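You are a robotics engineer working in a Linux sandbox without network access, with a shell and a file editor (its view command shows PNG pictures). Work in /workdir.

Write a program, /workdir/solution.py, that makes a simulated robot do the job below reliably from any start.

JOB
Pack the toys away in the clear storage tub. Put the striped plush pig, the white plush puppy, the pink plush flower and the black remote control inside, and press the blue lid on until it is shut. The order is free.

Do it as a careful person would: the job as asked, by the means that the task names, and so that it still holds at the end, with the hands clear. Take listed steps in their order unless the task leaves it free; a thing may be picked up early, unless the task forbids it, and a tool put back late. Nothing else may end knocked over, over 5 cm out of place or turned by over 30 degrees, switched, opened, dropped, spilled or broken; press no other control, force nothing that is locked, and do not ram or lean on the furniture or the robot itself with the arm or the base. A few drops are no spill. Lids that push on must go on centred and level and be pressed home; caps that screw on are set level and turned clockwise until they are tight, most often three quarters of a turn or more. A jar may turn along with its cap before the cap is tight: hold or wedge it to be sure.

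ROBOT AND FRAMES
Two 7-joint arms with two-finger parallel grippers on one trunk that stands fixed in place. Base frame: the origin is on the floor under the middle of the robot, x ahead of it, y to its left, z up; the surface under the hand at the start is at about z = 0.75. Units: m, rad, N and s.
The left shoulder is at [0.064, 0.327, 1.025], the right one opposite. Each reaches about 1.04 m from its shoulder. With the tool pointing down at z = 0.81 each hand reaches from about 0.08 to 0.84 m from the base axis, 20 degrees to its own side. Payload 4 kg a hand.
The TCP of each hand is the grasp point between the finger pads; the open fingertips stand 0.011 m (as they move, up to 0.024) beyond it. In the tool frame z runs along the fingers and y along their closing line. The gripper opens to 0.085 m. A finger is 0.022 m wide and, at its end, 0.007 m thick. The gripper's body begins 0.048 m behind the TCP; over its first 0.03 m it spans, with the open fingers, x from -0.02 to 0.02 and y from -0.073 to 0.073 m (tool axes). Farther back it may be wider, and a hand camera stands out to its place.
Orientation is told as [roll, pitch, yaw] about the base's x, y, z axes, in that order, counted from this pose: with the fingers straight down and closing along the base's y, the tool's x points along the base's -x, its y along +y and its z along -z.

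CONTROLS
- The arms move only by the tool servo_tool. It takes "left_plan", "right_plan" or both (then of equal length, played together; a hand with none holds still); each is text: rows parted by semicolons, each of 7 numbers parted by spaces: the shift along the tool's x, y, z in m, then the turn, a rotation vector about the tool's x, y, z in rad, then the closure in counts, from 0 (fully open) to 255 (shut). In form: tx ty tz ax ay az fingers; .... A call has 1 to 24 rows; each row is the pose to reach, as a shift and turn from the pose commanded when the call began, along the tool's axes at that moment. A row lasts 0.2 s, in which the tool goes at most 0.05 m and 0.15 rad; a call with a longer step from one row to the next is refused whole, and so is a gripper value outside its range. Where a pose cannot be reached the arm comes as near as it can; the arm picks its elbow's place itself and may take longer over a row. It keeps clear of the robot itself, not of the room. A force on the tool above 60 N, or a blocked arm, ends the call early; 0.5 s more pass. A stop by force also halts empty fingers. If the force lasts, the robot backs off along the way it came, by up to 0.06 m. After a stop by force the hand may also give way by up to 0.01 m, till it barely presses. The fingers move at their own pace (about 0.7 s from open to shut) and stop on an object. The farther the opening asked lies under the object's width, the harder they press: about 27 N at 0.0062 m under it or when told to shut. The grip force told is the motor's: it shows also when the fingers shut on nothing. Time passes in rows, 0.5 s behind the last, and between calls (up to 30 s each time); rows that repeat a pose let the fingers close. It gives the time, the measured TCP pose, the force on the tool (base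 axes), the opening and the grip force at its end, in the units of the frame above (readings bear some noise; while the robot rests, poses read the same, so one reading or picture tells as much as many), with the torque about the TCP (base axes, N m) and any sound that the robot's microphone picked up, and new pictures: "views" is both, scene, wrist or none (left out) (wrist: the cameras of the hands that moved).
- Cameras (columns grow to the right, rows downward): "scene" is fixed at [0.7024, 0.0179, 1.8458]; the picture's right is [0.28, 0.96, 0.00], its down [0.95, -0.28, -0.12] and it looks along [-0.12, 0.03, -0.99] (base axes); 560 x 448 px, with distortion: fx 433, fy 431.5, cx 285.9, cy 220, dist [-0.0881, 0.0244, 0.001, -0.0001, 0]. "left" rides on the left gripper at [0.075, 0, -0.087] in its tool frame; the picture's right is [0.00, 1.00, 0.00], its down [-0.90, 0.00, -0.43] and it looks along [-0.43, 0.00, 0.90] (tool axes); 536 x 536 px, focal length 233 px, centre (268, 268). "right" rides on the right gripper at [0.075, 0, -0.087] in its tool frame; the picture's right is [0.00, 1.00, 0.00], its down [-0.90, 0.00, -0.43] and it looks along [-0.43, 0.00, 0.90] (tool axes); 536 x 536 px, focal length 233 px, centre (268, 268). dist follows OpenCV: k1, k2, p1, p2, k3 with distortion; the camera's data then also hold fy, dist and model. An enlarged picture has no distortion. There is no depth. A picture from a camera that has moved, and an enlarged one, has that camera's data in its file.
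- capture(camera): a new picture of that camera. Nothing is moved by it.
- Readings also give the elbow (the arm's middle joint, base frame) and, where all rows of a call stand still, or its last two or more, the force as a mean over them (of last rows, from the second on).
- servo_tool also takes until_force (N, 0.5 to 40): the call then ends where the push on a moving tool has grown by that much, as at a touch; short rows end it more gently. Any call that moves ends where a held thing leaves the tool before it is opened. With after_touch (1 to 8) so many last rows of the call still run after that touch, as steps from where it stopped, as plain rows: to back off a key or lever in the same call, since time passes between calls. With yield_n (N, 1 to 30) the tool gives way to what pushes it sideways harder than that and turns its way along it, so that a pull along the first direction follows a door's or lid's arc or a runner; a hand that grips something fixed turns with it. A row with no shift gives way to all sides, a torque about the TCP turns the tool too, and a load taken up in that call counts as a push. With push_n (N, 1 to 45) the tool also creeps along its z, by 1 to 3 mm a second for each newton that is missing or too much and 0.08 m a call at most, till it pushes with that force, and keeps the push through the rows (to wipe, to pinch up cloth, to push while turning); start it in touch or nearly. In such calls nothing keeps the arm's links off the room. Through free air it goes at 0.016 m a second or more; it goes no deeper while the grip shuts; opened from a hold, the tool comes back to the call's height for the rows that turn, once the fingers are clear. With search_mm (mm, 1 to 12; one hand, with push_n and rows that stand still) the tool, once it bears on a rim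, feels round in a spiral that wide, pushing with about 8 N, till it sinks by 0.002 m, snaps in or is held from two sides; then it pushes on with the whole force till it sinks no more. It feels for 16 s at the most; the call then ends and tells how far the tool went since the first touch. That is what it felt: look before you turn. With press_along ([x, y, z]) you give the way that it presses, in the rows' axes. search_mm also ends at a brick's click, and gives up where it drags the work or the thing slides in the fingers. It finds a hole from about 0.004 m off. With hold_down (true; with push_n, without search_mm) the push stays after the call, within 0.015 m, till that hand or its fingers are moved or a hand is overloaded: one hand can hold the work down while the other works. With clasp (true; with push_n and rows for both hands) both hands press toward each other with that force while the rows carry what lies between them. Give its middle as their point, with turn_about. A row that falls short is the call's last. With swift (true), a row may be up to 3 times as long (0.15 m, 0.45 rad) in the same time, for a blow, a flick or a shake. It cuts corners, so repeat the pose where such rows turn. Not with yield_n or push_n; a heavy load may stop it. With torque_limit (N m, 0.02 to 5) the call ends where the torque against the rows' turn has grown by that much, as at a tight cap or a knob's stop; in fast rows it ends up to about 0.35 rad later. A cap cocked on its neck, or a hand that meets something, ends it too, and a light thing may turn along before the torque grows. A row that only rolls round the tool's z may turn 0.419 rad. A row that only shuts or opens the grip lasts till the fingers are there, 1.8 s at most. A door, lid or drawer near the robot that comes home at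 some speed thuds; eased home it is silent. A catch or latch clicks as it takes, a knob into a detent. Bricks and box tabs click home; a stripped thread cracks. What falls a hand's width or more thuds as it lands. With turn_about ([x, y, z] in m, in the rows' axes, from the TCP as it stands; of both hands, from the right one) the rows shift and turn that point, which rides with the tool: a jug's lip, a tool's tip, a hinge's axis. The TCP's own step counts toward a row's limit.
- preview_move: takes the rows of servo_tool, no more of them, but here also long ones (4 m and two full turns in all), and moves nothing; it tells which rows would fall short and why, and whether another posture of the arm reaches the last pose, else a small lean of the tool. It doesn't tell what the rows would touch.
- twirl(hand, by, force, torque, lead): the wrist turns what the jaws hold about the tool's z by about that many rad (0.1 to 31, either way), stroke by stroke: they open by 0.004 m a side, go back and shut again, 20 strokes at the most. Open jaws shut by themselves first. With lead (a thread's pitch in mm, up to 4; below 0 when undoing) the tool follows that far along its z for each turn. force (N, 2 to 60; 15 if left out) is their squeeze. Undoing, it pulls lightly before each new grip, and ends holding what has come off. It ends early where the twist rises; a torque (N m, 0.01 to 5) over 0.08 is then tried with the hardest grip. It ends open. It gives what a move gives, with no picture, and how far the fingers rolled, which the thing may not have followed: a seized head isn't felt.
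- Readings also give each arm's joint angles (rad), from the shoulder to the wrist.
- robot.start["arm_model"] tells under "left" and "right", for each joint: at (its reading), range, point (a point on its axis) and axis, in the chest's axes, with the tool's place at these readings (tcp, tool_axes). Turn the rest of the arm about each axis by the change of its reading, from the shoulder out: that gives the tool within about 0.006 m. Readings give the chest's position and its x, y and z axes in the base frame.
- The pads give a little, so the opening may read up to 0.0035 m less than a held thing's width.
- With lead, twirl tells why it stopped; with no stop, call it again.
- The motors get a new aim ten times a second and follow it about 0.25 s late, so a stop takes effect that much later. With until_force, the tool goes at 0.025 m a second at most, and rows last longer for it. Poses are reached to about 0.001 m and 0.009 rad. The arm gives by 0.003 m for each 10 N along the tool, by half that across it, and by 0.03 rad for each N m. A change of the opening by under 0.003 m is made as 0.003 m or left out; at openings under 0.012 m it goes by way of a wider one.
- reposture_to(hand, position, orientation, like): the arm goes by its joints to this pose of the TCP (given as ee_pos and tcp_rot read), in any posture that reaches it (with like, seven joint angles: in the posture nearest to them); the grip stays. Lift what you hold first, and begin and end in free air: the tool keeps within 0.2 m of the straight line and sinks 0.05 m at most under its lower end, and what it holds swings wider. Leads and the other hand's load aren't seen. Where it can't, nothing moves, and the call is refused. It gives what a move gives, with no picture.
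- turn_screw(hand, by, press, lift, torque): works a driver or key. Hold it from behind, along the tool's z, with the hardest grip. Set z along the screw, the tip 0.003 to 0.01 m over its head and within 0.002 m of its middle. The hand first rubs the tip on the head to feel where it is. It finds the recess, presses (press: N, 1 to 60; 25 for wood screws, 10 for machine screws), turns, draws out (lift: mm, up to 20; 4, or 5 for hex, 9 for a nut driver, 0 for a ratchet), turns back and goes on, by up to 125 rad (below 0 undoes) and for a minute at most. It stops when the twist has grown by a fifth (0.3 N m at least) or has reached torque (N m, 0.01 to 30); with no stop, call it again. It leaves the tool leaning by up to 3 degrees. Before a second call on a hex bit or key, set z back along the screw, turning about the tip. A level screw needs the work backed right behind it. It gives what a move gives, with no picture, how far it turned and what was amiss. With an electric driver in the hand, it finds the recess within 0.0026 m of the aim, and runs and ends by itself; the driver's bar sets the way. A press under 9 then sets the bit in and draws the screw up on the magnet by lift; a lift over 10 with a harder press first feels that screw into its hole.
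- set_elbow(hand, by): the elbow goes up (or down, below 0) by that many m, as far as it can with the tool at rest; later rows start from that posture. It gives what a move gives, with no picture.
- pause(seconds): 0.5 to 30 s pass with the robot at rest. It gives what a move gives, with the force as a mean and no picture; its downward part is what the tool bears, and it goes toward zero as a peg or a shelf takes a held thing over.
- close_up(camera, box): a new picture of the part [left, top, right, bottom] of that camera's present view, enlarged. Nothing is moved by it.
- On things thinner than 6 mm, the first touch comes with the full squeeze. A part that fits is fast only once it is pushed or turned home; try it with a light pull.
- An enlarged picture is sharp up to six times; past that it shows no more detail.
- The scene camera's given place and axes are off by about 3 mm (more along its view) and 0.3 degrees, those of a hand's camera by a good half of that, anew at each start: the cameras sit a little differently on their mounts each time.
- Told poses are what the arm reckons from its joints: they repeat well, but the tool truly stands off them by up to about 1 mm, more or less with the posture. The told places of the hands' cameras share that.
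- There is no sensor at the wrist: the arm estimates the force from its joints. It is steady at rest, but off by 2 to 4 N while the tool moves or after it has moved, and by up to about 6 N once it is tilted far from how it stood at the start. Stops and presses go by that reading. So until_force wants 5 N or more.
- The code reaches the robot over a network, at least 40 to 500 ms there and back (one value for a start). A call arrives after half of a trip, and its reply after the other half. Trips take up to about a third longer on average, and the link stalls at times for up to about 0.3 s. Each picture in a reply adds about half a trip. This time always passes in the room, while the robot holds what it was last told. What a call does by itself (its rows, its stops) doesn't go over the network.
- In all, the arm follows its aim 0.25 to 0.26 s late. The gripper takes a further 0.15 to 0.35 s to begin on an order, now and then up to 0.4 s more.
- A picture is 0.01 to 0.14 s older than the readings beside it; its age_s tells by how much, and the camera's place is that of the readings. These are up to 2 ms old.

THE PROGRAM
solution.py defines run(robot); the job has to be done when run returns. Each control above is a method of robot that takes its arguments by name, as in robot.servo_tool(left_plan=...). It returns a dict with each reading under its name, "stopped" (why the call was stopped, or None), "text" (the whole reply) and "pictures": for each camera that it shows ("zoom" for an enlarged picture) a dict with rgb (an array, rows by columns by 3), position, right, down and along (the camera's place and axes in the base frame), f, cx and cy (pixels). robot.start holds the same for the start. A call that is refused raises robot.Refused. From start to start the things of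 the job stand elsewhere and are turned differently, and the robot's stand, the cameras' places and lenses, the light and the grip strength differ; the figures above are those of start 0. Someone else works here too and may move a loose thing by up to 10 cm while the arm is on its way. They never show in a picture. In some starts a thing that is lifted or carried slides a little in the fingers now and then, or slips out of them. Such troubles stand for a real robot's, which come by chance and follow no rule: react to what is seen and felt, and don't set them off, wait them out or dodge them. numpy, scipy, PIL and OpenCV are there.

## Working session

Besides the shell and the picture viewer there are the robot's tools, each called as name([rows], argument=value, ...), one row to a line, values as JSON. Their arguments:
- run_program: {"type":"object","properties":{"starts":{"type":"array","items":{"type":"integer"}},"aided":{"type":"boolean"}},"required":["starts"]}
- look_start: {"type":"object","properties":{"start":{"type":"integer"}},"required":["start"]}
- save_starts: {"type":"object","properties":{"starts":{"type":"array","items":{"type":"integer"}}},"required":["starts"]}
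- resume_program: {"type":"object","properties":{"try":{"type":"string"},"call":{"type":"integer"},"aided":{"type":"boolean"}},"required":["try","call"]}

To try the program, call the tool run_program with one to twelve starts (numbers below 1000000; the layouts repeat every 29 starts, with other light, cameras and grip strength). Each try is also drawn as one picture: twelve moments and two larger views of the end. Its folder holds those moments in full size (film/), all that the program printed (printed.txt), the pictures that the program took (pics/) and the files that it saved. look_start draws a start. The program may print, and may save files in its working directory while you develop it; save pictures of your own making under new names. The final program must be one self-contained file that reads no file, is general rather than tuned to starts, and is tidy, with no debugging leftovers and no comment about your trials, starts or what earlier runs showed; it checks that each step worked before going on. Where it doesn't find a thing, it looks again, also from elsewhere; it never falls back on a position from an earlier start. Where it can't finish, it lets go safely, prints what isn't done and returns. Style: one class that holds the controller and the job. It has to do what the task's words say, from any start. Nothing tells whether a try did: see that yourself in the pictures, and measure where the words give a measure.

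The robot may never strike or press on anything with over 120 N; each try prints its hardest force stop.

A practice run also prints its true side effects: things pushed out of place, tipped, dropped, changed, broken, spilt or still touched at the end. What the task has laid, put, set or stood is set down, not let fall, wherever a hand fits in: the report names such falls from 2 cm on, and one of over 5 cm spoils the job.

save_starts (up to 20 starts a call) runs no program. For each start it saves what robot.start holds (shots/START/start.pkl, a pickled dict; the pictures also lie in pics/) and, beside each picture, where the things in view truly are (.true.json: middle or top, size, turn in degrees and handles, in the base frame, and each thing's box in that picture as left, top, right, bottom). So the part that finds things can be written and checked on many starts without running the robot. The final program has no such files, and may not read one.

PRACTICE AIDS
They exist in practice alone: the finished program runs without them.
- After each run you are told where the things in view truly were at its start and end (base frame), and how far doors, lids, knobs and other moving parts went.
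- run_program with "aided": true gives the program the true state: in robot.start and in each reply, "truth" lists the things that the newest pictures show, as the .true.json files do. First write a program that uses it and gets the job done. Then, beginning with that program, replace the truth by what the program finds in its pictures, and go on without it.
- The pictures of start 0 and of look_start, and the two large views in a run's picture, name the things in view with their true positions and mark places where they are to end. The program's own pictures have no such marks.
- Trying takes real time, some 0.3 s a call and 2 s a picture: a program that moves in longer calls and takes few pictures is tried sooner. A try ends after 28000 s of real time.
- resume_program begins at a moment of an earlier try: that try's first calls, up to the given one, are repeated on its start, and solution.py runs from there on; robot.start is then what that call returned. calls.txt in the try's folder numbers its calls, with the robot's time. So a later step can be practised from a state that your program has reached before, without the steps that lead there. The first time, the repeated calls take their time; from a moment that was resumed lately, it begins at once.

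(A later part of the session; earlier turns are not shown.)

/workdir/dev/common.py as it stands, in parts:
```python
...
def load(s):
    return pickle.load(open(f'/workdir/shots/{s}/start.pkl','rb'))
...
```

```bash
cd /workdir; sed -n 470,960p dev/main.py
```

```text
                      for picture in (self.first_scene, self.scene))
        return abs(now - first).mean()

    def watch(self, name, near, z):
        """Where the scene camera sees the rim or the lid near a place, as the hands reckon; or None."""
        found = self.spot(self.enlarged(self.point(near, z), 0.19), name, near, z)
        return found[0] + self.bias if found else None

    def survey(self):
        """Looks over the table with both arms out of the way."""
        for hand in ('right', 'left'):
            self.park(hand)
        self.scene = self.picture('scene')
        self.first_scene = self.first_scene or self.scene
        self.places = {name: self.places[name] for name in OUTLINES if name in self.places}
        for name in ('tub', 'lid', 'plant', 'puppy', 'flower', 'pig', 'remote'):
            for place in self.spot(self.scene, name)[:1]:
                self.places[name] = place

    def guesses(self, name):
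        """Places to try for a thing: where it was last, then from the scene camera, then from above."""
        if name in self.places:
            yield self.places[name]
        self.survey()
        yield from self.spot(self.scene, name)[:3]
        if name in self.packed:
            return
        for hand, x, y in (('left', 0.45, 0.3), ('right', 0.45, -0.25), ('left', 0.55, 0.0)):
            self.rise(hand)
            self.swing(hand, np.array([x, y, 1.12]), self.downward(self.bearing(hand, (x, y)), 0.45))
            found = self.spot(self.picture(hand), name)[:2]
            self.park(hand)
            yield from found

    def find(self, hand, name):
        """Brings a hand to just short of the tub or the lid and measures it from there."""
        for place in self.guesses(name):
            for _ in range(3):
                self.overlook(hand, place)
                found = self.spot(self.picture(hand), name, place)
                if not found:
                    break
                expected, place = place, found[0]
                self.places[name] = place
                if norm(place[:2] - expected[:2]) < 0.03:
                    return place
        raise RuntimeError(f'the {name} was not found')

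    def overlook(self, hand, place):
        """Takes a hand to where its camera looks down on a place."""
        bearing = self.bearing(hand, place)
        for lean in (0.45, 0.3, 0.15, 0):
            tcp, axes = self.point(place, 0.99) - 0.35 * lean * self.toward(bearing), self.downward(bearing, lean)
            if norm(tcp - WRIST_LENGTH * axes[:, 2] - self.arms[hand]['points'][1]) > 0.31:
                break
        self.rise(hand)
        self.swing(hand, tcp, axes)

    def refresh(self, picture, name):
        """Updates the place of a thing if the picture shows it well."""
        if name in self.places and norm(self.places[name][:2] - picture['position'][:2]) < 0.25:
            found = self.spot(picture, name, self.places[name])
            if found:
                self.places[name] = found[0]

    # Toys

    def plan_grasp(self, name, place):
        """The most natural pose that takes a toy with the hand clear of its neighbours."""
        along, lead, count, opening, usual = GRASPS[name]
        options = []
        for k, skew, lean, roll in product(range(count), (0, -0.2, 0.2), np.arange(-0.25, 0.9, 0.1),
                                           (0, -0.15, 0.15, -0.3, 0.3, -0.5, 0.5)):
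            heading = place[2] + 2 * np.pi * k / count + skew
            axes = self.downward(heading, lean, roll)
            tcp = (self.point(place, TABLE + 0.003 + self.tip_drop(axes, opening))
                   + along * self.toward(place[2]) + lead * self.toward(heading))
            if self.within_reach('left', tcp, axes):
                twist = abs(self.wrap(heading - self.bearing('left', tcp)))
                options.append((abs(lean - usual) + 2.5 * abs(roll) + 2 * abs(skew) + 0.3 * twist, tcp, axes))
        best, least = None, np.inf
        for cost, tcp, axes in sorted(options, key=lambda option: option[0]):
            if cost > least:
                break
            gap = min(self.clearance(tcp - back * axes[:, 2], axes, opening, {name}) for back in (0, 0.04))
            cost += 80 * max(0, 0.008 - gap)
            if cost < least and self.posture('left', tcp, axes) is not None:
                best, least = (tcp, axes), cost
        return best

    def hover(self, tcp, axes):
        self.rise('left')
        self.swing('left', tcp + 0.17 * UP - 0.14 * self.point(axes[:, 2], 0), axes)

    def approach(self, name):
        """Hovers over a toy until the hand's camera sees it as expected; gives the grasp, or None."""
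        self.grip('left', 0.085)
        for place in self.guesses(name):
            grasp = self.plan_grasp(name, place)
            for _ in range(4):
                if grasp is None:
                    break
                self.hover(*grasp)
                picture = self.picture('left')
                found = self.spot(picture, name, place, strict=name not in self.slipped)
                if not found:
                    break
                self.places[name] = found[0]
                for other in ('tub', 'plant'):
                    self.refresh(picture, other)
                grasp = self.plan_grasp(name, found[0])
                if grasp and norm(found[0][:2] - place[:2]) < 0.025:
                    if np.trace(grasp[1] @ self.pose('left')[1].T) < 2.7:
                        self.hover(*grasp)
                    return grasp
                place = found[0]
        self.places.pop(name, None)
        return None

    def pick(self, name, tcp, axes, wary):
        """Takes a toy and lifts it; gives the height and lean it was taken at, or None."""
        opening, place = GRASPS[name][3], self.places[name]
        self.opening['left'] = opening
        self.move('left', tcp - 0.055 * axes[:, 2], axes)
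        seen = self.spot(self.picture('left'), name, place)
        if wary and not any(norm(other[:2] - place[:2]) < 0.012 for other in seen[:2]):
            self.places[name] = seen[0] if seen else place
            return None
        self.move('left', tcp, axes, step=0.005, until_force=12)
        if self.pose('left')[0][2] > tcp[2] + 0.008:
            return None
        # The fingertips swing down as they close, so the hand goes up by as much.
        rows, now = [], opening
        for closer in (0.072, 0.055, 0.0):
            if closer < opening:
                lift = UP * (self.tip_drop(axes, closer or 0.025) - self.tip_drop(axes, opening))
                rows += [(lift, np.zeros(3), now), (lift, np.zeros(3), closer)]
                now = closer
        self.servo('left', rows)
        height = self.pose('left')[0][2]
        if self.width('left') < EMPTY_GRIP:
            self.shift('left', 0.004 * UP)
            self.grip('left', opening)
            return None
        self.rise('left', 0.99)
        return height, axes

    def plan_slot(self, name, height, taken, forward):
        """The pose that lays a toy, held as it was taken, into its place in the tub."""
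        along, across, bed, roll, _ = SLOTS[name]
        tub = self.places['tub']
        heading = self.bearing('left', tub) + self.wrap(tub[2] - self.bearing('left', tub), np.pi / 2)
        along *= {'pig': self.stick_side, 'puppy': forward}.get(name, 1)
        tcp = self.point(tub, height + bed) + along * self.toward(heading) + across * self.toward(heading + np.pi / 2)
        lean = np.clip(np.arcsin(taken[2, 0]), 0, 0.4) + (0.1 if name == 'puppy' else 0)
        while lean < 0.7 and not self.within_reach('left', tcp, self.downward(heading, lean, roll)):
            lean += 0.05
        return tcp, self.downward(heading, lean, roll)

    def stow(self, name, height, taken):
        """Lays the held toy into the tub; tells whether it was still in the hand by then."""
        forward = np.sign(taken[:, 0] @ self.toward(self.places[name][2]))
        if name == 'remote':
            self.stick_side = forward
        for last in (False, False, True):
            if not self.holds('left'):
                return False
            tub = self.find('left', 'tub')
            tcp, axes = self.plan_slot(name, height, taken, forward)
            for goal in (self.point(tcp - 0.03 * axes[:, 2], 0.96), self.point(tcp, 0.9)):
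                if self.holds('left'):
                    self.move('left', goal, axes)
            score, seen = self.trace(self.picture('left'), 'tub', tub, RIM)
            if self.holds('left') and (last or score > 0.15 and norm(seen[:2] - tub[:2]) < 0.015):
                self.move('left', tcp, axes, step=0.005, until_force=8)
                if self.pose('left')[0][2] < tcp[2] + 0.025:
                    break
        if not self.holds('left'):
            return False
        self.grip('left', SLOTS[name][4])
        self.shift('left', -0.05 * axes[:, 2], step=0.015)
        self.rise('left')
        return True

    def pack(self, name):
        """Brings a toy into the tub. One that slips out over it counts as packed unless seen outside."""
        before = None
        for _ in range(7):
            grasp = self.approach(name)
            if grasp is None:
                break
            self.packed.discard(name)
            wary = before is None or norm(self.places[name][:2] - before[:2]) > 0.008
            before = self.places[name]
            held = self.pick(name, *grasp, wary)
            if held:
                laid = self.stow(name, *held)
                del self.places[name]
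                if self.in_tub(self.pose('left')[0], 0.06):
                    self.packed.add(name)
                if laid:
                    break
                self.slipped.add(name)
        self.slipped.discard(name)
        if name not in self.packed:
            raise RuntimeError(f'the {name} could not be taken')

    def pack_toys(self):
        self.survey()
        for name in GRASPS:
            self.pack(name)
        self.survey()
        for name in GRASPS:
            if name in self.places:
                self.pack(name)

    # Lid

    def find_edges(self):
        """The x of the table's near edge and the y of its right edge."""
        self.swing('right', np.array([0.33, -0.3, 1.1]), self.downward(0, 0.2))
        cell, low = 0.002, np.array([0.1, -0.65])
        view, sight = self.plan_view(self.picture('right'), TABLE, low, (0.65, -0.15), cell)
        wood = cv2.GaussianBlur(view[..., 0] - view[..., 2], (0, 0), 1)
        along, across = np.where(sight, np.gradient(wood), 0)
        right = np.median(across, axis=0).argmax()
        near = np.percentile(along[:, right:], 60, axis=1).argmax()
        self.edges = low + cell * np.array([near, right])

    def lid_pose(self, heading, short=0.0, z=LID_SEATED - LID_THICKNESS / 2):
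        """The level hand whose shut fingertips just touch the edge of the lid, `short` of its seat."""
        tub = self.places['tub']
        back = self.radius(*OUTLINES['lid'], heading - tub[2]) + self.tip_length(0) + short
        return self.point(tub, z) - back * self.toward(heading), self.level(heading)

    def plan_lid(self):
        """The heading with which the right hand best lays the lid on the tub."""
        tub = self.places['tub']
        bearing = self.bearing('right', tub)
        options = []
        for heading in bearing + np.radians(np.arange(-35, 60, 2.5)):
            tcp, axes = self.lid_pose(heading)
            if all(self.within_reach('right', tcp - back * axes[:, 2], axes) for back in (0, 0.08)):
                gap = min(self.clearance(tcp - back * axes[:, 2], axes, 0.03, {'tub'}) for back in (0, 0.04))
                cost = abs(self.wrap(heading - tub[2], np.pi / 2)) + 0.7 * abs(heading - bearing - 0.3)
                options.append((cost + 100 * max(0, 0.02 - gap), heading))
        if not options:
            raise RuntimeError('the tub is out of reach')
        return min(options)[1]

    def over_tips(self, point, axes):
        """The TCP that has the open fingertips at a point."""
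        return point + self.tip_drop(axes, 0.085) * UP - self.tip_length(0.085) * self.point(axes[:, 2], 0)

    def push_down(self, hand, force):
        """The options that make a call push straight down with this force."""
        return {'push_n': force, 'press_along': list(-self.pose(hand)[1][2])}

    def touch_lid(self, hand, z, aside, least_lean):
        """Sets both fingertips on the lid's top, expected at height z; tells whether they met it."""
        place = self.places['lid']
        for lean in np.arange(least_lean, 0.9, 0.05):
            axes = self.downward(self.bearing(hand, place) + aside, lean)
            tcp = self.over_tips(self.point(place, z), axes)
            if self.within_reach(hand, tcp + 0.04 * UP, axes):
                break
        self.opening[hand] = 0.085
        self.move(hand, tcp + 0.04 * UP, axes)
        self.move(hand, tcp + 0.015 * UP, axes, step=0.005, until_force=10)
        return not self.shift(hand, -0.027 * UP, step=0.003, until_force=6)

    def bear(self, hand, force, shifts=(np.zeros(3),) * 5):
        self.servo(hand, [(shift, np.zeros(3), 0.085) for shift in shifts], **self.push_down(hand, force))

    def drag_lid(self, way, turn):
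        """Slides and turns the lid on the table under both fingertips."""
        if self.touch_lid('right', TABLE + LID_THICKNESS, -turn / 2, -0.15):
            self.bear('right', 12)
            self.shift('right', way, turn * UP, step=0.018, **self.push_down('right', 12))
            self.places['lid'] = self.places['lid'] + [*way[:2], turn]
        self.shift('right', 0.04 * UP)

    def push_lid(self, distance):
        """Pushes the lid along y by its edge: under a finger's weight its skirt catches on the table's trim."""
        place, ahead = self.places['lid'], np.sign(distance) * np.array([0, 1.0, 0])
        angles = np.array([-0.38, 0.38]) - ahead[1] * np.pi / 2
        one, other = (self.radius(*OUTLINES['lid'], angle - place[2]) * self.toward(angle) for angle in angles)
        outward = np.arctan2(one[0] - other[0], other[1] - one[1])
        axes = self.downward(outward, 0.2)
        tcp = self.over_tips(self.point(place, TABLE + 0.0035) + (one + other) / 2 + 0.01 * self.toward(outward), axes)
        self.opening['right'] = 0.085
        self.move('right', tcp - 0.015 * ahead + 0.035 * UP, axes)
        if self.move('right', tcp - 0.015 * ahead, axes, step=0.005, until_force=10):
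            self.move('right', tcp + abs(distance) * ahead, axes, step=0.01)
            self.places['lid'] = place + distance * np.array([0, 1, 0])
        self.shift('right', 0.04 * UP - 0.01 * ahead, step=0.02)

    def bring_lid_to_edge(self, skew):
        """Slides the lid until it stands out over the table's right edge; gives the heading to take it with."""
        for _ in range(8):
            place = self.find('right', 'lid')
            turn = self.wrap(LID_HEADING - skew - place[2], np.pi / 2)
            way = self.point(self.edges + [0.21, 0.16] - place[:2], 0)
            if abs(way[0]) < 0.04 and abs(turn) < 0.17:
                reach = self.radius(*OUTLINES['lid'], skew) - LID_BITE
                rest = self.edges[1] + reach * np.sin(LID_HEADING - turn) - 0.025 - place[1]
                if abs(rest) < 0.008:
                    return LID_HEADING - turn
                self.push_lid(rest)
            elif way[1] > 0.033:
                self.push_lid(way[1])
            else:
                self.drag_lid(way, turn)
        raise RuntimeError('the lid could not be slid to the edge')

    def take_lid(self, heading):
        """Takes the lid by its faces at the table's edge; tells whether it is held."""
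        place = self.places['lid']
        ahead, axes = self.toward(heading), self.level(heading)
        back = self.radius(*OUTLINES['lid'], heading - place[2]) + self.tip_length(LID_THICKNESS) - LID_BITE
        tcp = self.point(place, TABLE + LID_THICKNESS / 2) - back * ahead
        self.opening['right'] = 0.04
        self.swing('right', tcp - 0.045 * ahead + 0.19 * UP, axes, LEVEL_POSTURE)
        self.move('right', tcp - 0.045 * ahead, axes)
        seen = self.watch('lid', place, LOOKS['lid'][0])
        if seen is not None and norm(seen[:2] - place[:2]) > 0.02:
            self.places['lid'] = seen
            return False
        self.move('right', tcp, axes, step=0.005, until_force=10)
        self.grip('right', 0)
        if self.holds('right'):
            self.shift('right', 0.03 * UP, step=0.015)
        if self.holds('right'):
            return True
        self.grip('right', 0.04)
        self.shift('right', -0.05 * ahead, step=0.02)
        return False

    def lay_lid(self, heading):
        """Carries the lid to the tub and lays it on the rim, a little short so the lower finger fits."""
        tcp, axes = self.lid_pose(heading, LID_SHORT - LID_BITE)
        start, halfway = self.pose('right'), self.level((heading + LID_HEADING) / 2)
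        wrist = self.point(self.arms['right']['points'][1] + 0.4 * self.toward(0), 0.96)
        way = [(start[0] + [0.05, 0.07, 0.14], start[1]), (wrist + WRIST_LENGTH * halfway[:, 2], halfway),
               (self.point(tcp, 0.96), axes)]
        for goal in way:
            arrived = self.move('right', *goal)
            if not self.holds('right'):
                return False
        if not arrived:
            for goal in (way[1], way[0], start):
                self.move('right', *goal)
            raise RuntimeError('the arm could not bring the lid to the tub')
        want = self.places['tub'] - LID_SHORT * axes[:, 2]
        for lift in (0.015, 0.002, 0.002):
            self.move('right', tcp + lift * UP, axes, step=0.015)
            if not self.holds('right'):
                return False
            lid = self.watch('lid', want, LID_SEATED - 0.002 + lift)
            if lid is not None:
                spin = Rotation.from_rotvec(self.wrap(want[2] - lid[2], np.pi / 2) * UP)
                tcp = self.point(want, tcp[2]) + spin.apply(tcp - self.point(lid, tcp[2]))
                axes = spin.as_matrix() @ axes
        self.move('right', tcp, axes, step=0.005)
        self.grip('right', 0.03)
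        self.move('right', tcp - (LID_BITE + 0.015) * axes[:, 2], axes, step=0.01)
        return True

    def slide_lid(self):
        """Pushes the laid lid by its edge until it lies right over the rim."""
        tub, ahead = self.places['tub'], self.pose('right')[1][:, 2]
        heading = np.arctan2(ahead[1], ahead[0])
        self.grip('right', 0)
        self.move('right', *self.lid_pose(heading, 0.008), step=0.004, until_force=10)
        lid = self.watch('lid', tub, LID_SEATED)
        rest = 0.008 if lid is None else np.clip(self.point(tub - lid, 0) @ ahead, 0, 0.016)
        # A little too far, so that the near skirt meets the rim and the far one drops over it.
        self.shift('right', (rest + 0.004) * ahead, step=0.003, until_force=10)
        self.shift('right', -0.03 * ahead, step=0.015)

    def press_lid(self):
        """Bears on the lid, works it into its seat until it snaps, and presses it home."""
        self.park('right')
        for circle in (0.003, 0.005, 0.005, 0.007):
            self.park('left')
            tub, lid = self.places['tub'], self.watch('lid', self.places['tub'], LID_SEATED)
            if lid is None:
                raise RuntimeError('the lid is not on the tub')
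            self.places['lid'] = lid
            turn = self.wrap(tub[2] - lid[2], np.pi / 2)
            self.overlook('left', lid)
            if self.touch_lid('left', LID_SEATED, -turn / 2, 0.1):
                if not self.snapped:
                    self.shift('left', self.point(tub - lid, 0), turn * UP, step=0.003, **self.push_down('left', 8))
                    self.bear('left', 8)
                if not self.snapped:
                    self.bear('left', 8, [circle * self.toward(k * np.pi / 8) for k in range(18)] + [np.zeros(3)] * 3)
                for force in (15, 22, 28, 33):
                    if force < 25 or not self.snapped:
                        self.bear('left', force)
            self.shift('left', 0.04 * UP)
            if self.snapped:
                return
        raise RuntimeError('the lid did not snap home')

    def close_tub(self):
        tub = self.find('left', 'tub')
        self.park('left')
        rim = self.watch('tub', tub, RIM)
        if rim is not None:
            self.bias = self.point(tub - rim, 0)
            self.places['tub'] = rim + self.bias
        self.find_edges()
        for _ in range(5):
            heading = self.plan_lid()
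            if self.take_lid(self.bring_lid_to_edge(heading - self.places['tub'][2])) and self.lay_lid(heading):
                break
        else:
            raise RuntimeError('the lid could not be held')
        self.slide_lid()
        self.press_lid()

    # The job

    def let_go(self):
        """Sets down whatever a hand still holds and takes both hands away."""
        for hand in PARKED:
            if self.holds(hand):
                self.shift(hand, (TABLE - self.pose(hand)[0][2]) * UP, step=0.005, until_force=8)
                self.grip(hand, 0.06)
                self.shift(hand, -0.05 * self.pose(hand)[1][:, 2])
            self.rise(hand)

    def run(self):
        try:
            self.pack_toys()
            self.close_tub()
        except (RuntimeError, self.robot.Refused) as trouble:
            print('Stopped:', trouble)
        self.let_go()
        undone = [f'the {name} is not in the tub' for name in GRASPS if name not in self.packed]
        undone += [] if self.snapped else ['the lid is not shut']
        print('Not done: ' + ', '.join(undone) if undone else 'The toys are in the tub and the lid is shut.')


def run(robot):
    Packer(robot).run()
```

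```bash
cd /workdir; cat dev/wrap.py; cat dev/r1.py; cat dev/mk.sh; cat dev/ed.py; cat dev/lg.sh; ls runs | tail -20
```

```text
# ---------------- development wrapper ----------------
import time as _time, pickle as _pickle, json as _json
np.set_printoptions(precision=4, suppress=True, linewidth=170)
_N = {'plush puppy': 'puppy', 'plush flower': 'flower', 'striped plush pig': 'pig', 'remote control': 'remote',
      'storage tub': 'tub', 'tub lid': 'lid', 'artificial plant': 'plant'}
class Spy:
    def __init__(s, r):
        s.r = r; s.start = r.start; s.Refused = r.Refused; s.n = 0; s.T = {}; s.t = 0; s.log = []; s.note(r.start)
    def note(s, out):
        for t in out.get('truth') or []:
            if t['name'] in _N and 'centre' in t:
                n = _N[t['name']]; o = s.T.get(n)
                if o and norm(np.subtract(o['centre'], t['centre'])) > 0.004:
                    print(f'    ~ {n} {o["centre"]} -> {t["centre"]} yaw {t.get("yaw")} tilt {t.get("tilt")} top {t.get("top_z")}')
                if not o or norm(np.subtract(o['centre'], t['centre'])) > 0.004: s.T[n] = t
                s.T['_' + n] = t
            if t['name'] in ('drive stick', 'light button') and abs(t['now']) > (3 if 'stick' in t['name'] else 0.0005): print('    !', t['name'], t['now'])
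    def __getattr__(s, name):
        def f(**k):
            s.n += 1
            try: out = getattr(s.r, name)(**k)
            except s.Refused as e:
                print(f'[{s.n}] {name} REFUSED {str(e)[:200]}'); raise
            if name in ('servo_tool', 'reposture_to'):
                h = k.get('hand') or ('left' if 'left_plan' in k else 'right')
                ex = [l.replace('the force on the tool changed by as much as was asked; the commanded pose now lies on the row', 'TOUCH#').split('#')[0][:140] for l in out['text'].split('\n') if l and not l.startswith(('stops so far', 'hardest press', 'left_', 'right_', 'chest', 'time', 'left joints', 'right joints', 'truth'))]
                print(f'[{s.n}] {out["time"]:.0f}s {name[:5]} {h[0]} {out[h+"_ee_pos"]} w {out[h+"_gripper_width"]} F {out[h+"_contact_force"]}', str(np.round(out[h + '_joint angles'], 1).tolist()).replace(',', '') + ' e%.2f' % out[h + '_elbow'][2] if name[0] == 'r' or h == 'right' else '', ex or '')
            else: print(f'[{s.n}] {name} {k}', [l for l in out['text'].split('\n') if 'heard' in l] or '')
            s.note(out)
            if name in ('capture', 'close_up'):
                s.log.append(dict(n=s.n, truth=out.get('truth'), w={h: out.get(h + '_gripper_width') for h in ('left', 'right')}))
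            return out
        return f
class Dev(Packer):
    def err(s, name, p):
        t = s.robot.T.get('_' + name)
        if not t: return ''
        e = 'err mm %s' % np.round(1e3 * (p[:2] - t['centre'][:2]), 1)
        if 'yaw' in t: e += ' %.1f deg' % np.degrees(s.wrap(p[2] - np.radians(t['yaw']), 2 * np.pi / LOOKS[name][1]))
        return e + (' z %s tilt %s' % (t['centre'][2], t.get('tilt')) if name == 'lid' else '')
    def candidates(s, pic, name, *a):
        f = super().candidates(pic, name, *a)
        print('    cand', name, ' '.join('%.2f%s' % (sc, np.round(p, 3)) for sc, p in f[:2]), s.err(name, f[0][1]) if f else '')
        return f
    def bear(s, *a):
        super().bear(*a); o = s.robot.T; print('    bear', a[1], 'lid', o.get('_lid', {}).get('centre'), o.get('_lid', {}).get('yaw'), 'tub', o.get('_tub', {}).get('centre'), o.get('_tub', {}).get('yaw'))
    def change(s, place):
        r = super().change(place)
        if r > 0.05: print('    change', place[:2], '%.2f' % r)
        return r
    def watch(s, name, near, z):
        r = super().watch(name, near, z); print('    watch', name, r, '' if r is None else s.err(name, r), 'tub', s.places['tub']); return r
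    def trace(s, pic, name, place, z, *a, **k):
        f = super().trace(pic, name, place, z, *a, **k)
        if f[0] > 0.35 or pic['position'][2] < 1.04: print('    trace' if pic['position'][2] > 1.04 else '    lowtrc', name, '%.2f' % f[0], f[1], s.err(name, f[1]))
        return f
for _m in [m for m in vars(Packer) if m in ('pick', 'stow', 'find', 'approach', 'find_edges', 'drag_lid', 'push_lid', 'plan_lid', 'take_lid', 'lay_lid', 'press_lid', 'survey', 'slide_lid', 'plan_grasp')]:
    def _w(m):
        def f(s, *a, **k):
            if m != 'plan_grasp': print('==', m, [x for x in a if np.isscalar(x)])
            r = getattr(Packer, m)(s, *a, **k)
            if m == 'plan_grasp' and r: print('    plan', r[0], 'head %.2f lean %.2f roll %.2f' % (np.arctan2(r[1][1, 0], r[1][0, 0]), np.arcsin(r[1][2, 0]), np.arcsin(r[1][2, 1])), 'gap %.3f' % s.clearance(*r, GRASPS[a[0]][3], {a[0]}))
            if m in ('take_lid', 'plan_lid', 'lay_lid'): print('   ->', r)
            if m == 'find_edges': print('   ->', s.edges)
            return r
        return f
    setattr(Dev, _m, _w(_m))
def run(robot):
    logged(robot, lambda spy: Dev(spy).run())
def logged(robot, job):
    import contextlib, traceback
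    spy = Spy(robot)
    with open('log.txt', 'w') as f, contextlib.redirect_stdout(f):
        try: job(spy)
        except Exception: traceback.print_exc(file=f); print('CRASH')
    _json.dump(spy.log, open('truthlog.json', 'w'))
    L = open('log.txt').read().split('\n')
    print('picks', sum(l.startswith('== pick') for l in L), 'surveys', sum(l.startswith('== survey') for l in L), 'stowlooks', sum(l.startswith("== find ['left") for l in L), 'drags', sum(l.startswith('== drag') for l in L), 'pushes', sum(l.startswith('== push') for l in L), 'takes', sum(l.startswith('== take') for l in L), 'stick', sum('!' in l for l in L), 'refused', sum('REFUSED' in l for l in L), 'lost', sum('left the tool' in l for l in L), 'short', sum('out of reach' in l for l in L), '|', ' '.join(l for l in L[-4:] if not l.startswith(('[', ' '))))

def resumed(robot, start, **places):
    st = _pickle.load(open('/workdir/shots/%d/start.pkl' % start, 'rb'))
    spy = robot if isinstance(robot, Spy) else Spy(robot); spy.start = st; d = Dev(spy); d.state = spy.pause(seconds=0.5); d.scene = d.picture('scene')
    d.packed = set(GRASPS); d.places = {k: np.array(v, float) for k, v in places.items()}
    return d
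def pulltest(d, heading, far=True):
    spy = d.robot; spy.capture(camera='scene'); t = spy.T['_lid']; c = np.array(t['centre']); ax = d.level(heading); a = ax[:, 2]
    g = c - (d.radius(*OUTLINES['lid'], heading - np.radians(t['yaw'])) + 0.0238 - 0.0045) * a
    if far: d.swing('right', g - 0.05 * a + 0.1 * UP, ax, d.posture('right', g, ax, (0.8, 1.2, -0.5, 1.0, 0.6, -1.2, 1.9)))
    d.opening['right'] = 0.028; d.move('right', g - 0.025 * a, ax); d.move('right', g, ax, step=0.006); d.grip('right', 0)
    d.shift('right', 0.015 * UP, step=0.005); out = spy.capture(camera='right'); w = d.width('right')
    T = {t['name']: t for t in out['truth'] if 'centre' in t}; l, b = T.get('tub lid', {}), T.get('storage tub', {})
    print('PULL', 'w', w, 'lid', l.get('centre'), l.get('tilt'), 'tub', b.get('centre'), b.get('tilt'), 'LATCHED' if b.get('tilt', 0) > 1 else 'NOT LATCHED')
    d.shift('right', -0.015 * UP, step=0.005); d.grip('right', 0.028); d.shift('right', -0.025 * a)
    return b.get('tilt', 0) > 1
def job(spy):
    d=resumed(spy,16,tub=[0.7013,0.3111,0.1476])
    d.bias=np.array([0.0,0,0]); l=d.watch('lid',d.places['tub'],LID_SEATED); d.bias=d.point(np.array([0.7002,0.3131,0])-l,0)
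    d.press_lid(); d.let_go(); spy.capture(camera='left')
def run(robot):
    logged(robot,job); print(''.join(l[:170].rstrip()+'\n' for l in open('log.txt') if not any(k in l for k in ('capture','close_up','cand','trace'))))
#!/bin/bash
cat /workdir/dev/main.py /workdir/dev/wrap.py $1 > /workdir/solution.py
class Ed:
    def __init__(s,f='/workdir/dev/main.py'): s.f=f; s.s=open(f).read()
    def rep(s,a,b,new):
        assert s.s.count(a)==1,(a,s.s.count(a))
        i=s.s.index(a); j=s.s.index(b,i); s.s=s.s[:i]+new+s.s[j:]
    def sub(s,a,new):
        assert s.s.count(a)==1,(a,s.s.count(a))
        s.s=s.s.replace(a,new)
    def save(s):
        import ast; ast.parse(s.s); open(s.f,'w').write(s.s)
#!/bin/bash
# lg.sh RUN FROM TO  (call numbers)
f=/workdir/runs/$1/log.txt; [ -f $f ] || f=/workdir/runs/$1/printed.txt
awk -v a=$2 -v b=$3 '/^\[[0-9]+\]/{n=substr($1,2)+0} n>=a && n<=b' $f | grep -v "capture\|close_up\|${4:-trace\|cand tub\|cand plant\|cand lid}" | sed "s/, 'stops so far[^']*'//; s/\['stops so far[^']*'\]//; s/; the commanded.*//" | cut -c1-${5:-200}
037_start8
038_start8
039_start8
040_start10
040_start11
040_start12
040_start13
040_start3
040_start5
040_start7
040_start8
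041_start14
041_start15
041_start16
041_start17
041_start18
041_start19
041_start29
041_start5
042_start16
```

```bash
cd /workdir; dev/lg.sh 041_start16 112 140 'trace\|cand' 190; echo; dev/lg.sh 041_start29 110 130 'trace\|cand' 190; cat shots/16/pics/*scene.true.json | python3 -c "
import json,sys
d=json.load(sys.stdin)
for t in (d if isinstance(d,list) else d.get('things',d)):
    if 'tub' in str(t.get('name')): print(t)
"
```

```text
[112] 257s servo r [0.3787, -0.5443, 0.785] w 0.0104 F [1.4, -2.1, -0.4] [-1.3 1.4 -0.1 1.4 2.3 -1.7 1.3] e1.09 
    ~ lid [0.437, -0.448, 0.755] -> [0.437, -0.448, 0.779] yaw -123.0 tilt 3 top None
   -> True
== lay_lid [np.float64(0.1802853557241324)]
[113] 259s servo r [0.4083, -0.4441, 0.9054] w 0.0104 F [1.4, -2.2, 0.8] [-1.2 1.1 -0.2 1.9 2.2 -1.5 1.4] e1.21 
    ~ lid [0.437, -0.448, 0.779] -> [0.466, -0.348, 0.9] yaw -123.0 tilt 3 top None
[114] 261s servo r [0.5492, -0.2504, 0.9601] w 0.0104 F [1.1, -1.9, 1.7] [-0.8 1.1 -0.5 2.5 1.0 -1.3 2.1] e1.22 
    ~ lid [0.466, -0.348, 0.9] -> [0.642, -0.186, 0.955] yaw -147.0 tilt 3 top None
[115] 266s servo r [0.5586, 0.2856, 0.9589] w 0.0104 F [1.3, -2.4, 1.3] [0.8 1.4 -0.9 1.2 -0.5 -1.7 2.6] e1.12 
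    ~ lid [0.642, -0.186, 0.955] -> [0.669, 0.307, 0.954] yaw -171.0 tilt 2 top None
[116] 268s servo r [0.5614, 0.2851, 0.8697] w 0.0104 F [0.9, -1.7, 1.2] [0.9 1.5 -0.8 1.2 -0.5 -1.7 2.5] e1.05 
    ~ lid [0.669, 0.307, 0.954] -> [0.672, 0.307, 0.865] yaw -171.0 tilt 3 top None
    watch lid [0.672  0.305  0.1424] err mm [-0. -2.] -0.8 deg z 0.865 tilt 3 tub [0.7013 0.3111 0.1476]
[118] 270s servo r [0.561, 0.2859, 0.859] w 0.0104 F [0.6, -2.8, 4.9] [0.9 1.5 -0.8 1.1 -0.5 -1.7 2.5] e1.04 
    ~ lid [0.672, 0.307, 0.865] -> [0.672, 0.307, 0.859] yaw -171.0 tilt 0 top None
    watch lid [0.6712 0.3074 0.1568] err mm [-0.8  0.4] -0.0 deg z 0.859 tilt 0 tub [0.7013 0.3111 0.1476]
[120] 272s servo r [0.56, 0.2857, 0.8594] w 0.0104 F [0.8, -1.1, 6.1] [0.9 1.5 -0.8 1.1 -0.5 -1.7 2.5] e1.04 
    watch lid [0.6703 0.3072 0.1566] err mm [-0.7  0.2] -0.0 deg z 0.859 tilt 0 tub [0.7013 0.3111 0.1476]
[122] 274s servo r [0.56, 0.2859, 0.8565] w 0.0108 F [-1.5, 0.1, 8.1] [0.9 1.5 -0.8 1.1 -0.5 -1.7 2.5] e1.04 
[123] 275s servo r [0.5618, 0.2833, 0.849] w 0.031 F [-0.1, 0.0, 1.6] [0.9 1.5 -0.8 1.1 -0.5 -1.7 2.5] e1.04 
[124] 277s servo r [0.5211, 0.278, 0.8548] w 0.031 F [1.1, -1.9, 2.7] [0.9 1.5 -0.8 1.2 -0.5 -1.8 2.5] e1.04 
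   -> True
== slide_lid []
[125] 278s servo r [0.5211, 0.2781, 0.8551] w 0.0 F [1.1, -1.7, 3.0] [0.9 1.5 -0.8 1.2 -0.5 -1.8 2.5] e1.04 
[126] 281s servo r [0.5563, 0.286, 0.854] w 0.0 F [0.9, -0.9, 1.4] [0.9 1.5 -0.8 1.1 -0.5 -1.7 2.5] e1.04 
    ~ lid [0.672, 0.307, 0.859] -> [0.694, 0.313, 0.858] yaw -170.0 tilt 2 top None
    watch lid [0.6951 0.312  0.1811] err mm [ 1.1 -1. ] 0.4 deg z 0.858 tilt 2 tub [0.7013 0.3111 0.1476]
[128] 283s servo r [0.5621, 0.2867, 0.8539] w 0.0 F [0.6, -0.7, 1.6] [0.9 1.5 -0.8 1.1 -0.5 -1.7 2.5] e1.04 
    ~ lid [0.694, 0.313, 0.858] -> [0.7, 0.314, 0.857] yaw -169.0 tilt 1 top None
[129] 285s servo r [0.5325, 0.2818, 0.8549] w 0.0 F [1.3, -0.4, 3.3] [0.9 1.5 -0.8 1.2 -0.5 -1.7 2.5] e1.04 
== press_lid []
[130] 286s servo r [0.5332, 0.2816, 0.9701] w 0.0 F [0.1, -1.0, 2.8] [0.9 1.3 -0.9 1.3 -0.6 -1.7 2.6] e1.12 
[131] 300s repos r [0.2002, -0.6504, 1.0999] w 0.0 F [-0.4, 0.8, 0.9] [-1.1 0.1 0.1 1.6 -0.0 1.5 -0.0] e1.44 
    watch lid [0.7002 0.3131 0.187 ] err mm [ 0.2 -0.9] -0.3 deg z 0.857 tilt 1 tub [0.7013 0.3111 0.1476]
[133] 305s repos l [0.5425, 0.3178, 0.9896] w 0.0612 F [-0.3, -0.2, 1.0] [-0.0 0.2 -0.1 1.9 0.0 0.6 -0.0] e1.44 
[134] 307s servo l [0.7016, 0.3132, 0.9127] w 0.0853 F [0.9, 0.5, 0.2]  
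[135] 309s servo l [0.7023, 0.3131, 0.8875] w 0.0853 F [-0.1, -0.1, -0.8]  
[136] 312s servo l [0.7026, 0.3133, 0.8758] w 0.0853 F [0.2, 0.3, 1.4]  ['stopped in row 8 (left hand): TOUCH']
[137] 313s servo l [0.7028, 0.3113, 0.8742] w 0.086 F [-0.7, 0.1, 9.7]  
[138] 315s servo l [0.7032, 0.3114, 0.874] w 0.086 F [-3.7, 0.2, 16.1]  
[139] 317s servo l [0.704, 0.3113, 0.8737] w 0.086 F [-5.7, 0.4, 21.3]  
[140] 319s servo l [0.7044, 0.3113, 0.8735] w 0.086 F [-5.9, 0.0, 27.3]  

    watch lid [0.7909 0.3118 0.0003] err mm [-1.1  2.8] 0.0 deg z 0.86 tilt 0 tub [ 0.8192  0.3116 -0.0052]
[111] 220s servo r [0.6805, 0.2968, 0.8592] w 0.0104 F [3.1, 1.1, 10.8] [0.9 1.7 -0.9 0.7 -0.4 -1.4 2.7] e0.99 
    watch lid [0.7895 0.3108 0.0038] err mm [-1.5  1.8] 0.2 deg z 0.859 tilt 0 tub [ 0.8192  0.3116 -0.0052]
[113] 221s servo r [0.6795, 0.2963, 0.8566] w 0.0109 F [3.6, 2.9, 12.3] [0.9 1.7 -0.9 0.6 -0.4 -1.4 2.7] e0.99 
[114] 223s servo r [0.6797, 0.2959, 0.858] w 0.0299 F [2.8, 0.9, 5.1] [0.9 1.7 -0.9 0.6 -0.4 -1.4 2.7] e0.98 ["right hand out of reach, approached as far as the arm can: row 1 (row 1: the ar
[115] 226s servo r [0.6368, 0.2908, 0.8448] w 0.0299 F [2.4, -0.2, 4.8] [0.9 1.7 -0.9 0.8 -0.4 -1.5 2.6] e0.99 
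   -> True
== slide_lid []
[116] 227s servo r [0.6368, 0.2907, 0.8448] w 0.0 F [2.5, -0.2, 4.8] [0.9 1.7 -0.9 0.8 -0.4 -1.5 2.6] e0.99 
[117] 230s servo r [0.672, 0.2997, 0.8543] w 0.0 F [1.6, 0.8, 5.5] [0.9 1.7 -0.9 0.6 -0.4 -1.4 2.7] e0.99 
    ~ lid [0.792, 0.309, 0.86] -> [0.813, 0.312, 0.857] yaw -178.0 tilt 2 top None
    watch lid [0.8118 0.3128 0.034 ] err mm [-1.2  0.8] -0.1 deg z 0.857 tilt 2 tub [ 0.8192  0.3116 -0.0052]
[119] 231s servo r [0.6799, 0.2998, 0.8541] w 0.0 F [1.1, 0.7, 4.6] [0.9 1.7 -0.9 0.6 -0.4 -1.4 2.7] e0.98 
    ~ lid [0.813, 0.312, 0.857] -> [0.819, 0.313, 0.857] yaw -178.0 tilt 1 top None
[120] 232s servo r [0.6499, 0.2974, 0.8548] w 0.0 F [4.6, 0.9, 5.1] [0.9 1.7 -0.9 0.7 -0.4 -1.5 2.7] e0.99 
== press_lid []
[121] 233s servo r [0.6498, 0.2967, 0.9691] w 0.0 F [3.2, -0.2, 4.4] [0.8 1.5 -1.0 0.9 -0.4 -1.5 2.8] e1.07 
[122] 247s repos r [0.2001, -0.6503, 1.0994] w 0.0 F [1.1, 1.1, -1.4] [-1.2 0.1 -0.0 1.6 0.0 1.5 -0.0] e1.44 
    watch lid [0.8184 0.3127 0.0455] err mm [-0.6 -0.3] 0.6 deg z 0.857 tilt 1 tub [ 0.8192  0.3116 -0.0052]
[124] 250s repos l [0.6611, 0.3167, 0.9896] w 0.0611 F [0.6, -1.4, -1.7] [0.0 0.5 -0.0 1.6 0.0 0.7 0.0] e1.40 
[125] 252s servo l [0.8162, 0.3134, 0.9132] w 0.0853 F [0.2, -1.7, 1.0]  
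[126] 254s servo l [0.8167, 0.3126, 0.8879] w 0.0853 F [-0.5, -2.1, 0.4]  
[127] 256s servo l [0.8167, 0.3129, 0.8743] w 0.0853 F [0.5, -0.1, 1.4]  ['stopped in row 9 (left hand): TOUCH']
[128] 258s servo l [0.8174, 0.3112, 0.8738] w 0.0861 F [0.3, -0.8, 9.1]  
[129] 260s servo l [0.8177, 0.3111, 0.8737] w 0.0861 F [-2.6, -0.4, 15.3]  
[130] 261s servo l [0.818, 0.3111, 0.8734] w 0.0861 F [-5.2, -1.1, 21.2]  
{'name': 'storage tub', 'top': [0.702, 0.309, 0.753], 'size': [0.148, 0.148], 'yaw': -172.0}
{'name': 'storage tub', 'centre': [0.702, 0.309, 0.802], 'size': [0.217, 0.217, 0.104], 'yaw': -172.0, 'tilt': 0, 'foot_top_z': [0.75, 0.854], 'box': [351, 284, 459, 399]}
```

```bash
cd /workdir; for r in runs/040_start{3,7,8,10,11,12,13} runs/041_start{14,15,16,17,18,19,29}; do echo $r; awk '/== slide_lid/{f=1} f' $r/log.txt | grep "watch\|snap" | head -4 | cut -c1-200; done
```

```text
runs/040_start3
    watch lid [0.6762 0.3626 1.1815] err mm [ 0.2 -2.4] -0.3 deg z 0.854 tilt 0 tub [0.6785 0.3696 1.2048]
    watch lid [0.6796 0.3683 1.1811] err mm [-0.4 -2.7] -0.3 deg z 0.854 tilt 0 tub [0.6785 0.3696 1.2048]
[137] 293s servo l [0.6805, 0.3681, 0.8721] w 0.0851 F [0.1, 0.7, 0.3]  ['heard: snap', 'stopped in row 9 (left hand): TOUCH']
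runs/040_start7
    watch lid [0.5929 0.3651 0.4296] err mm [2.9 0.1] 0.6 deg z 0.854 tilt 0 tub [0.5917 0.3739 0.5017]
    watch lid [0.5948 0.3655 0.4283] err mm [ 2.8 -0.5] 0.5 deg z 0.854 tilt 0 tub [0.5917 0.3739 0.5017]
[142] 321s servo l [0.5965, 0.3656, 0.8725] w 0.0847 F [0.9, -0.1, 2.8]  ['heard: snap', 'stopped in row 8 (left hand): TOUCH']
    watch lid [0.5936 0.3709 0.4566] err mm [ 3.6 -0.1] 0.2 deg z 0.854 tilt 0 tub [0.5917 0.3739 0.5017]
runs/040_start8
    watch lid [0.6876 0.3663 0.4732] err mm [-1.4 -3.7] 0.1 deg z 0.857 tilt 2 tub [0.6965 0.3683 0.4446]
    watch lid [0.6952 0.3702 0.4814] err mm [-0.8 -4.8] 0.6 deg z 0.857 tilt 1 tub [0.6965 0.3683 0.4446]
[163] 403s servo l [0.6979, 0.3705, 0.8864] w 0.085 F [0.3, -2.0, 1.0]  ['heard: snap']
runs/040_start10
    watch lid [0.7878 0.2782 0.0339] err mm [-2.2  0.2] -0.1 deg z 0.857 tilt 1 tub [0.7901 0.2845 0.0881]
    watch lid [0.7897 0.2827 0.0144] err mm [-2.3 -1.3] -0.2 deg z 0.856 tilt 0 tub [0.7901 0.2845 0.0881]
[151] 320s servo l [0.79, 0.2826, 0.8721] w 0.0857 F [-9.6, -0.1, 27.0]  ['heard: snap']
runs/040_start11
    watch lid [0.6096 0.3626 1.4435] err mm [2.6 0.6] 0.7 deg z 0.857 tilt 1 tub [0.6122 0.3688 1.4366]
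    watch lid [0.6145 0.3652 1.4297] err mm [ 3.5 -1.8] -0.1 deg z 0.854 tilt 0 tub [0.6122 0.3688 1.4366]
[129] 298s servo l [0.6164, 0.3657, 0.8721] w 0.0852 F [0.3, 0.5, -0.5]  ['heard: snap', 'stopped in row 9 (left hand): TOUCH']
runs/040_start12
    watch lid [0.6344 0.419  0.2469] err mm [-0.6 -0. ] -0.9 deg z 0.857 tilt 2 tub [0.6355 0.429  0.2813]
    watch lid [0.638  0.4262 0.2471] err mm [-1.  -1.8] 0.2 deg z 0.854 tilt 0 tub [0.6355 0.429  0.2813]
[157] 363s servo l [0.6398, 0.4268, 0.8721] w 0.0853 F [-2.2, 0.9, 3.3]  ['heard: snap', 'stopped in row 9 (left hand): TOUCH']
runs/040_start13
    watch lid [0.6393 0.3332 0.376 ] err mm [ 1.3 -0.8] -0.5 deg z 0.857 tilt 2 tub [0.6446 0.3371 0.3938]
    watch lid [0.6453 0.3355 0.3779] err mm [ 1.3 -0.5] -0.3 deg z 0.854 tilt 0 tub [0.6446 0.3371 0.3938]
[148] 285s servo l [0.647, 0.3351, 0.8726] w 0.0852 F [-0.8, -0.7, 1.8]  ['heard: snap', 'stopped in row 8 (left hand): TOUCH']
runs/041_start14
    watch lid [0.6756 0.4462 1.4399] err mm [-1.4 -2.8] -0.5 deg z 0.858 tilt 2 tub [0.6793 0.4544 1.4897]
    watch lid [0.6789 0.4526 1.4314] err mm [-1.1 -3.4] 0.0 deg z 0.856 tilt 0 tub [0.6793 0.4544 1.4897]
[149] 318s servo l [0.6822, 0.4534, 0.8723] w 0.0855 F [-6.8, -4.3, 21.5]  ['heard: snap']
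runs/041_start15
    watch lid [0.5298 0.3246 1.3224] err mm [ 4.8 -0.4] -0.2 deg z 0.857 tilt 2 tub [0.5327 0.3294 1.2765]
    watch lid [0.5311 0.3301 1.3181] err mm [4.1 0.1] -0.5 deg z 0.856 tilt 0 tub [0.5327 0.3294 1.2765]
[127] 256s servo l [0.5329, 0.33, 0.8768] w 0.0853 F [0.0, 1.1, -1.1]  ['heard: snap', 'stopped in row 7 (left hand): TOUCH']
runs/041_start16
    watch lid [0.6951 0.312  0.1811] err mm [ 1.1 -1. ] 0.4 deg z 0.858 tilt 2 tub [0.7013 0.3111 0.1476]
    watch lid [0.7002 0.3131 0.187 ] err mm [ 0.2 -0.9] -0.3 deg z 0.857 tilt 1 tub [0.7013 0.3111 0.1476]
    watch lid [0.7013 0.3134 0.1886] err mm [ 0.3 -0.6] -0.2 deg z 0.857 tilt 1 tub [0.7013 0.3111 0.1476]
    watch lid [0.7019 0.3134 0.195 ] err mm [-0.1 -0.6] 0.2 deg z 0.857 tilt 1 tub [0.7013 0.3111 0.1476]
runs/041_start17
    watch lid [0.6761 0.4989 0.9744] err mm [-3.9 -1.1] -0.2 deg z 0.857 tilt 2 tub [0.6814 0.5073 1.0062]
    watch lid [0.6805 0.5065 0.9805] err mm [-5.5 -1.5] 0.2 deg z 0.854 tilt 0 tub [0.6814 0.5073 1.0062]
[144] 361s servo l [0.6826, 0.5064, 0.8715] w 0.0853 F [-0.3, -0.2, 2.3]  ['heard: snap', 'stopped in row 9 (left hand): TOUCH']
runs/041_start18
    watch lid [0.6023 0.4    0.4533] err mm [-1.7 -1. ] 1.0 deg z 0.857 tilt 2 tub [0.6086 0.4058 0.4624]
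    watch lid [0.6103 0.4021 0.4423] err mm [-0.7 -1.9] 0.3 deg z 0.854 tilt 0 tub [0.6086 0.4058 0.4624]
[127] 302s servo l [0.6117, 0.402, 0.8719] w 0.0851 F [1.4, -0.3, 1.6]  ['heard: snap', 'stopped in row 9 (left hand): TOUCH']
runs/041_start19
    watch lid [0.5517 0.35   0.8886] err mm [-2.3 -3. ] -0.1 deg z 0.857 tilt 2 tub [0.5608 0.3566 0.8735]
    watch lid [0.5586 0.3587 0.8909] err mm [-1.4 -3.3] 0.0 deg z 0.854 tilt 0 tub [0.5608 0.3566 0.8735]
[127] 269s servo l [0.559, 0.3579, 0.8718] w 0.0852 F [-1.2, 1.7, 0.5]  ['heard: snap', 'stopped in row 8 (left hand): TOUCH']
runs/041_start29
    watch lid [0.8118 0.3128 0.034 ] err mm [-1.2  0.8] -0.1 deg z 0.857 tilt 2 tub [ 0.8192  0.3116 -0.0052]
    watch lid [0.8184 0.3127 0.0455] err mm [-0.6 -0.3] 0.6 deg z 0.857 tilt 1 tub [ 0.8192  0.3116 -0.0052]
    watch lid [0.8181 0.3132 1.6158] err mm [-0.9 -0.8] 0.6 deg z 0.857 tilt 1 tub [ 0.8192  0.3116 -0.0052]
    watch lid [0.8188 0.3135 0.0453] err mm [-1.2 -0.5] -0.4 deg z 0.857 tilt 1 tub [ 0.8192  0.3116 -0.0052]
```

```bash
cd /workdir; for r in runs/040_start{3,7,8,10,11,12,13} runs/041_start{14,15,16,17,18,19,29}; do echo -n "$r "; grep "watch tub" $r/log.txt | head -1 | sed 's/.*err mm/tub/; s/ tub \[0.*//' | tr '\n' ' '; awk '/== lay_lid/{f=1} /== slide_lid/{f=0} f' $r/log.txt | grep "watch lid" | tail -1 | sed 's/.*err mm/lid/; s/ tub \[.*//' | tr '\n' ' '; awk '/== find \[.left., .tub/{l=""} /trace tub/{if(l=="")l=$0} /watch tub/{print p; exit} {p=l}' $r/log.txt | sed 's/.*err mm/hand/'; done; dev/lg.sh 042_start16 0 40 'trace\|cand' 170
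```

```text
runs/040_start3 tub [-0.8 -1.5] 0.0 deg lid [1.3 0.5] -0.0 deg z 0.859 tilt 1 hand [ 1.5 -0.4] -0.2 deg
runs/040_start7 tub [-6.  -0.4] 0.7 deg lid [2.7 2.4] 0.7 deg z 0.859 tilt 1 hand [1.7 2.9] 0.8 deg
runs/040_start8 tub [ 2.2 -2.1] -0.5 deg lid [-2.  -2.7] 0.0 deg z 0.859 tilt 0 hand [-1.5 -2.7] -0.2 deg
runs/040_start10 tub [6.2 1.6] 0.0 deg lid [-2.3  0.5] -0.3 deg z 0.859 tilt 0 hand [-1.9  0.5] 1.3 deg
runs/040_start11 tub [-1.1 -2.3] 0.3 deg lid [2.  0.9] -0.5 deg z 0.859 tilt 0 hand [2.2 0.8] 0.2 deg
runs/040_start12 tub [2.5 0.4] 0.1 deg lid [-0.6  0.1] 0.3 deg z 0.859 tilt 1 hand [-0.5 -0. ] 0.4 deg
runs/040_start13 tub [ 4.9 -1.6] -0.4 deg lid [ 0.6 -0.6] -0.6 deg z 0.859 tilt 0 hand [ 1.6 -0.9] -0.2 deg
runs/041_start14 tub [ 1.7 -1.1] -0.6 deg lid [-2.8 -2.9] -0.6 deg z 0.859 tilt 1 hand [-1.7 -2.6] -0.0 deg
runs/041_start15 tub [-8.8 -1.6] -0.9 deg lid [ 4.  -1.1] -0.7 deg z 0.859 tilt 0 hand [ 3.7 -0.6] 0.3 deg
runs/041_start16 tub [ 0.1 -3.1] 0.5 deg lid [-0.7  0.2] -0.0 deg z 0.859 tilt 0 hand [-0.7  1.1] 0.4 deg
runs/041_start17 tub [-9.8 -3.5] -0.4 deg lid [-3.9 -1.2] 0.3 deg z 0.859 tilt 1 hand [-3.6 -1.7] 0.2 deg
runs/041_start18 tub [-8.6 -4.8] 0.5 deg lid [-2.1 -0.4] -0.3 deg z 0.859 tilt 0 hand [-1.4 -0.2] 0.4 deg
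runs/041_start19 tub [ 5.4 -1. ] 0.0 deg lid [-2.1 -3.2] -0.2 deg z 0.859 tilt 0 hand [-2.2 -3.4] -0.5 deg
runs/041_start29 tub [ 2.  -6.3] -0.3 deg lid [-1.5  1.8] 0.2 deg z 0.859 tilt 0 hand [-0.8  1.6] 0.1 deg
[1] pause {'seconds': 0.5} 
    watch lid [0.701  0.3089 0.1868]  tub [0.7013 0.3111 0.1476]
== press_lid []
    watch lid [0.7002 0.3131 0.1868]  tub [0.7013 0.3111 0.1476]
[5] 307s repos l [0.5424, 0.3178, 0.9898] w 0.0612 F [0.7, -0.9, 0.2] [0.0 0.2 -0.0 1.9 0.0 0.6 0.0] e1.44 
[6] 309s servo l [0.6993, 0.3135, 0.9118] w 0.0853 F [-0.9, -0.8, -1.1]  
[7] 311s servo l [0.6994, 0.3137, 0.8874] w 0.0853 F [-0.7, 0.6, 0.1]  
[8] 314s servo l [0.6994, 0.3135, 0.8751] w 0.0853 F [-0.8, 0.2, 1.5]  ['stopped in row 8 (left hand): TOUCH']
[9] 315s servo l [0.7008, 0.3115, 0.8744] w 0.0857 F [1.7, -0.2, 4.0]  
[10] 317s servo l [0.7012, 0.3106, 0.8736] w 0.086 F [-1.4, -1.4, 7.1]  
    bear 8 lid [0.7, 0.314, 0.857] -169.0 tub [0.702, 0.31, 0.802] -172.0
[11] 322s servo l [0.7028, 0.3099, 0.8734] w 0.0864 F [1.6, -1.6, 7.7]  
    bear 8 lid [0.702, 0.314, 0.857] -170.0 tub [0.701, 0.311, 0.802] -172.0
[12] 323s servo l [0.7028, 0.3099, 0.8731] w 0.0868 F [-1.2, -1.7, 15.2]  
    bear 15 lid [0.702, 0.314, 0.857] -170.0 tub [0.701, 0.311, 0.802] -172.0
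[13] 325s servo l [0.7029, 0.3096, 0.873] w 0.0868 F [-3.6, -1.8, 21.7]  
    bear 22 lid [0.702, 0.314, 0.857] -170.0 tub [0.701, 0.311, 0.802] -172.0
[14] 327s servo l [0.7029, 0.3093, 0.8731] w 0.0868 F [-6.2, -1.5, 28.2]  
    bear 28 lid [0.702, 0.314, 0.857] -170.0 tub [0.701, 0.311, 0.802] -172.0
[15] 329s servo l [0.7031, 0.3093, 0.8731] w 0.0868 F [-5.4, -1.9, 32.8]  
    bear 33 lid [0.703, 0.314, 0.857] -170.0 tub [0.701, 0.311, 0.802] -172.0
[16] 330s servo l [0.7002, 0.3113, 0.8864] w 0.0853 F [-0.5, -1.4, 1.1]  ['heard: snap', 'stopped in row 1 (left hand): the held thing left the tool
[17] 332s servo l [0.6927, 0.3116, 0.9698] w 0.0853 F [-0.7, -0.4, -0.6]  
```

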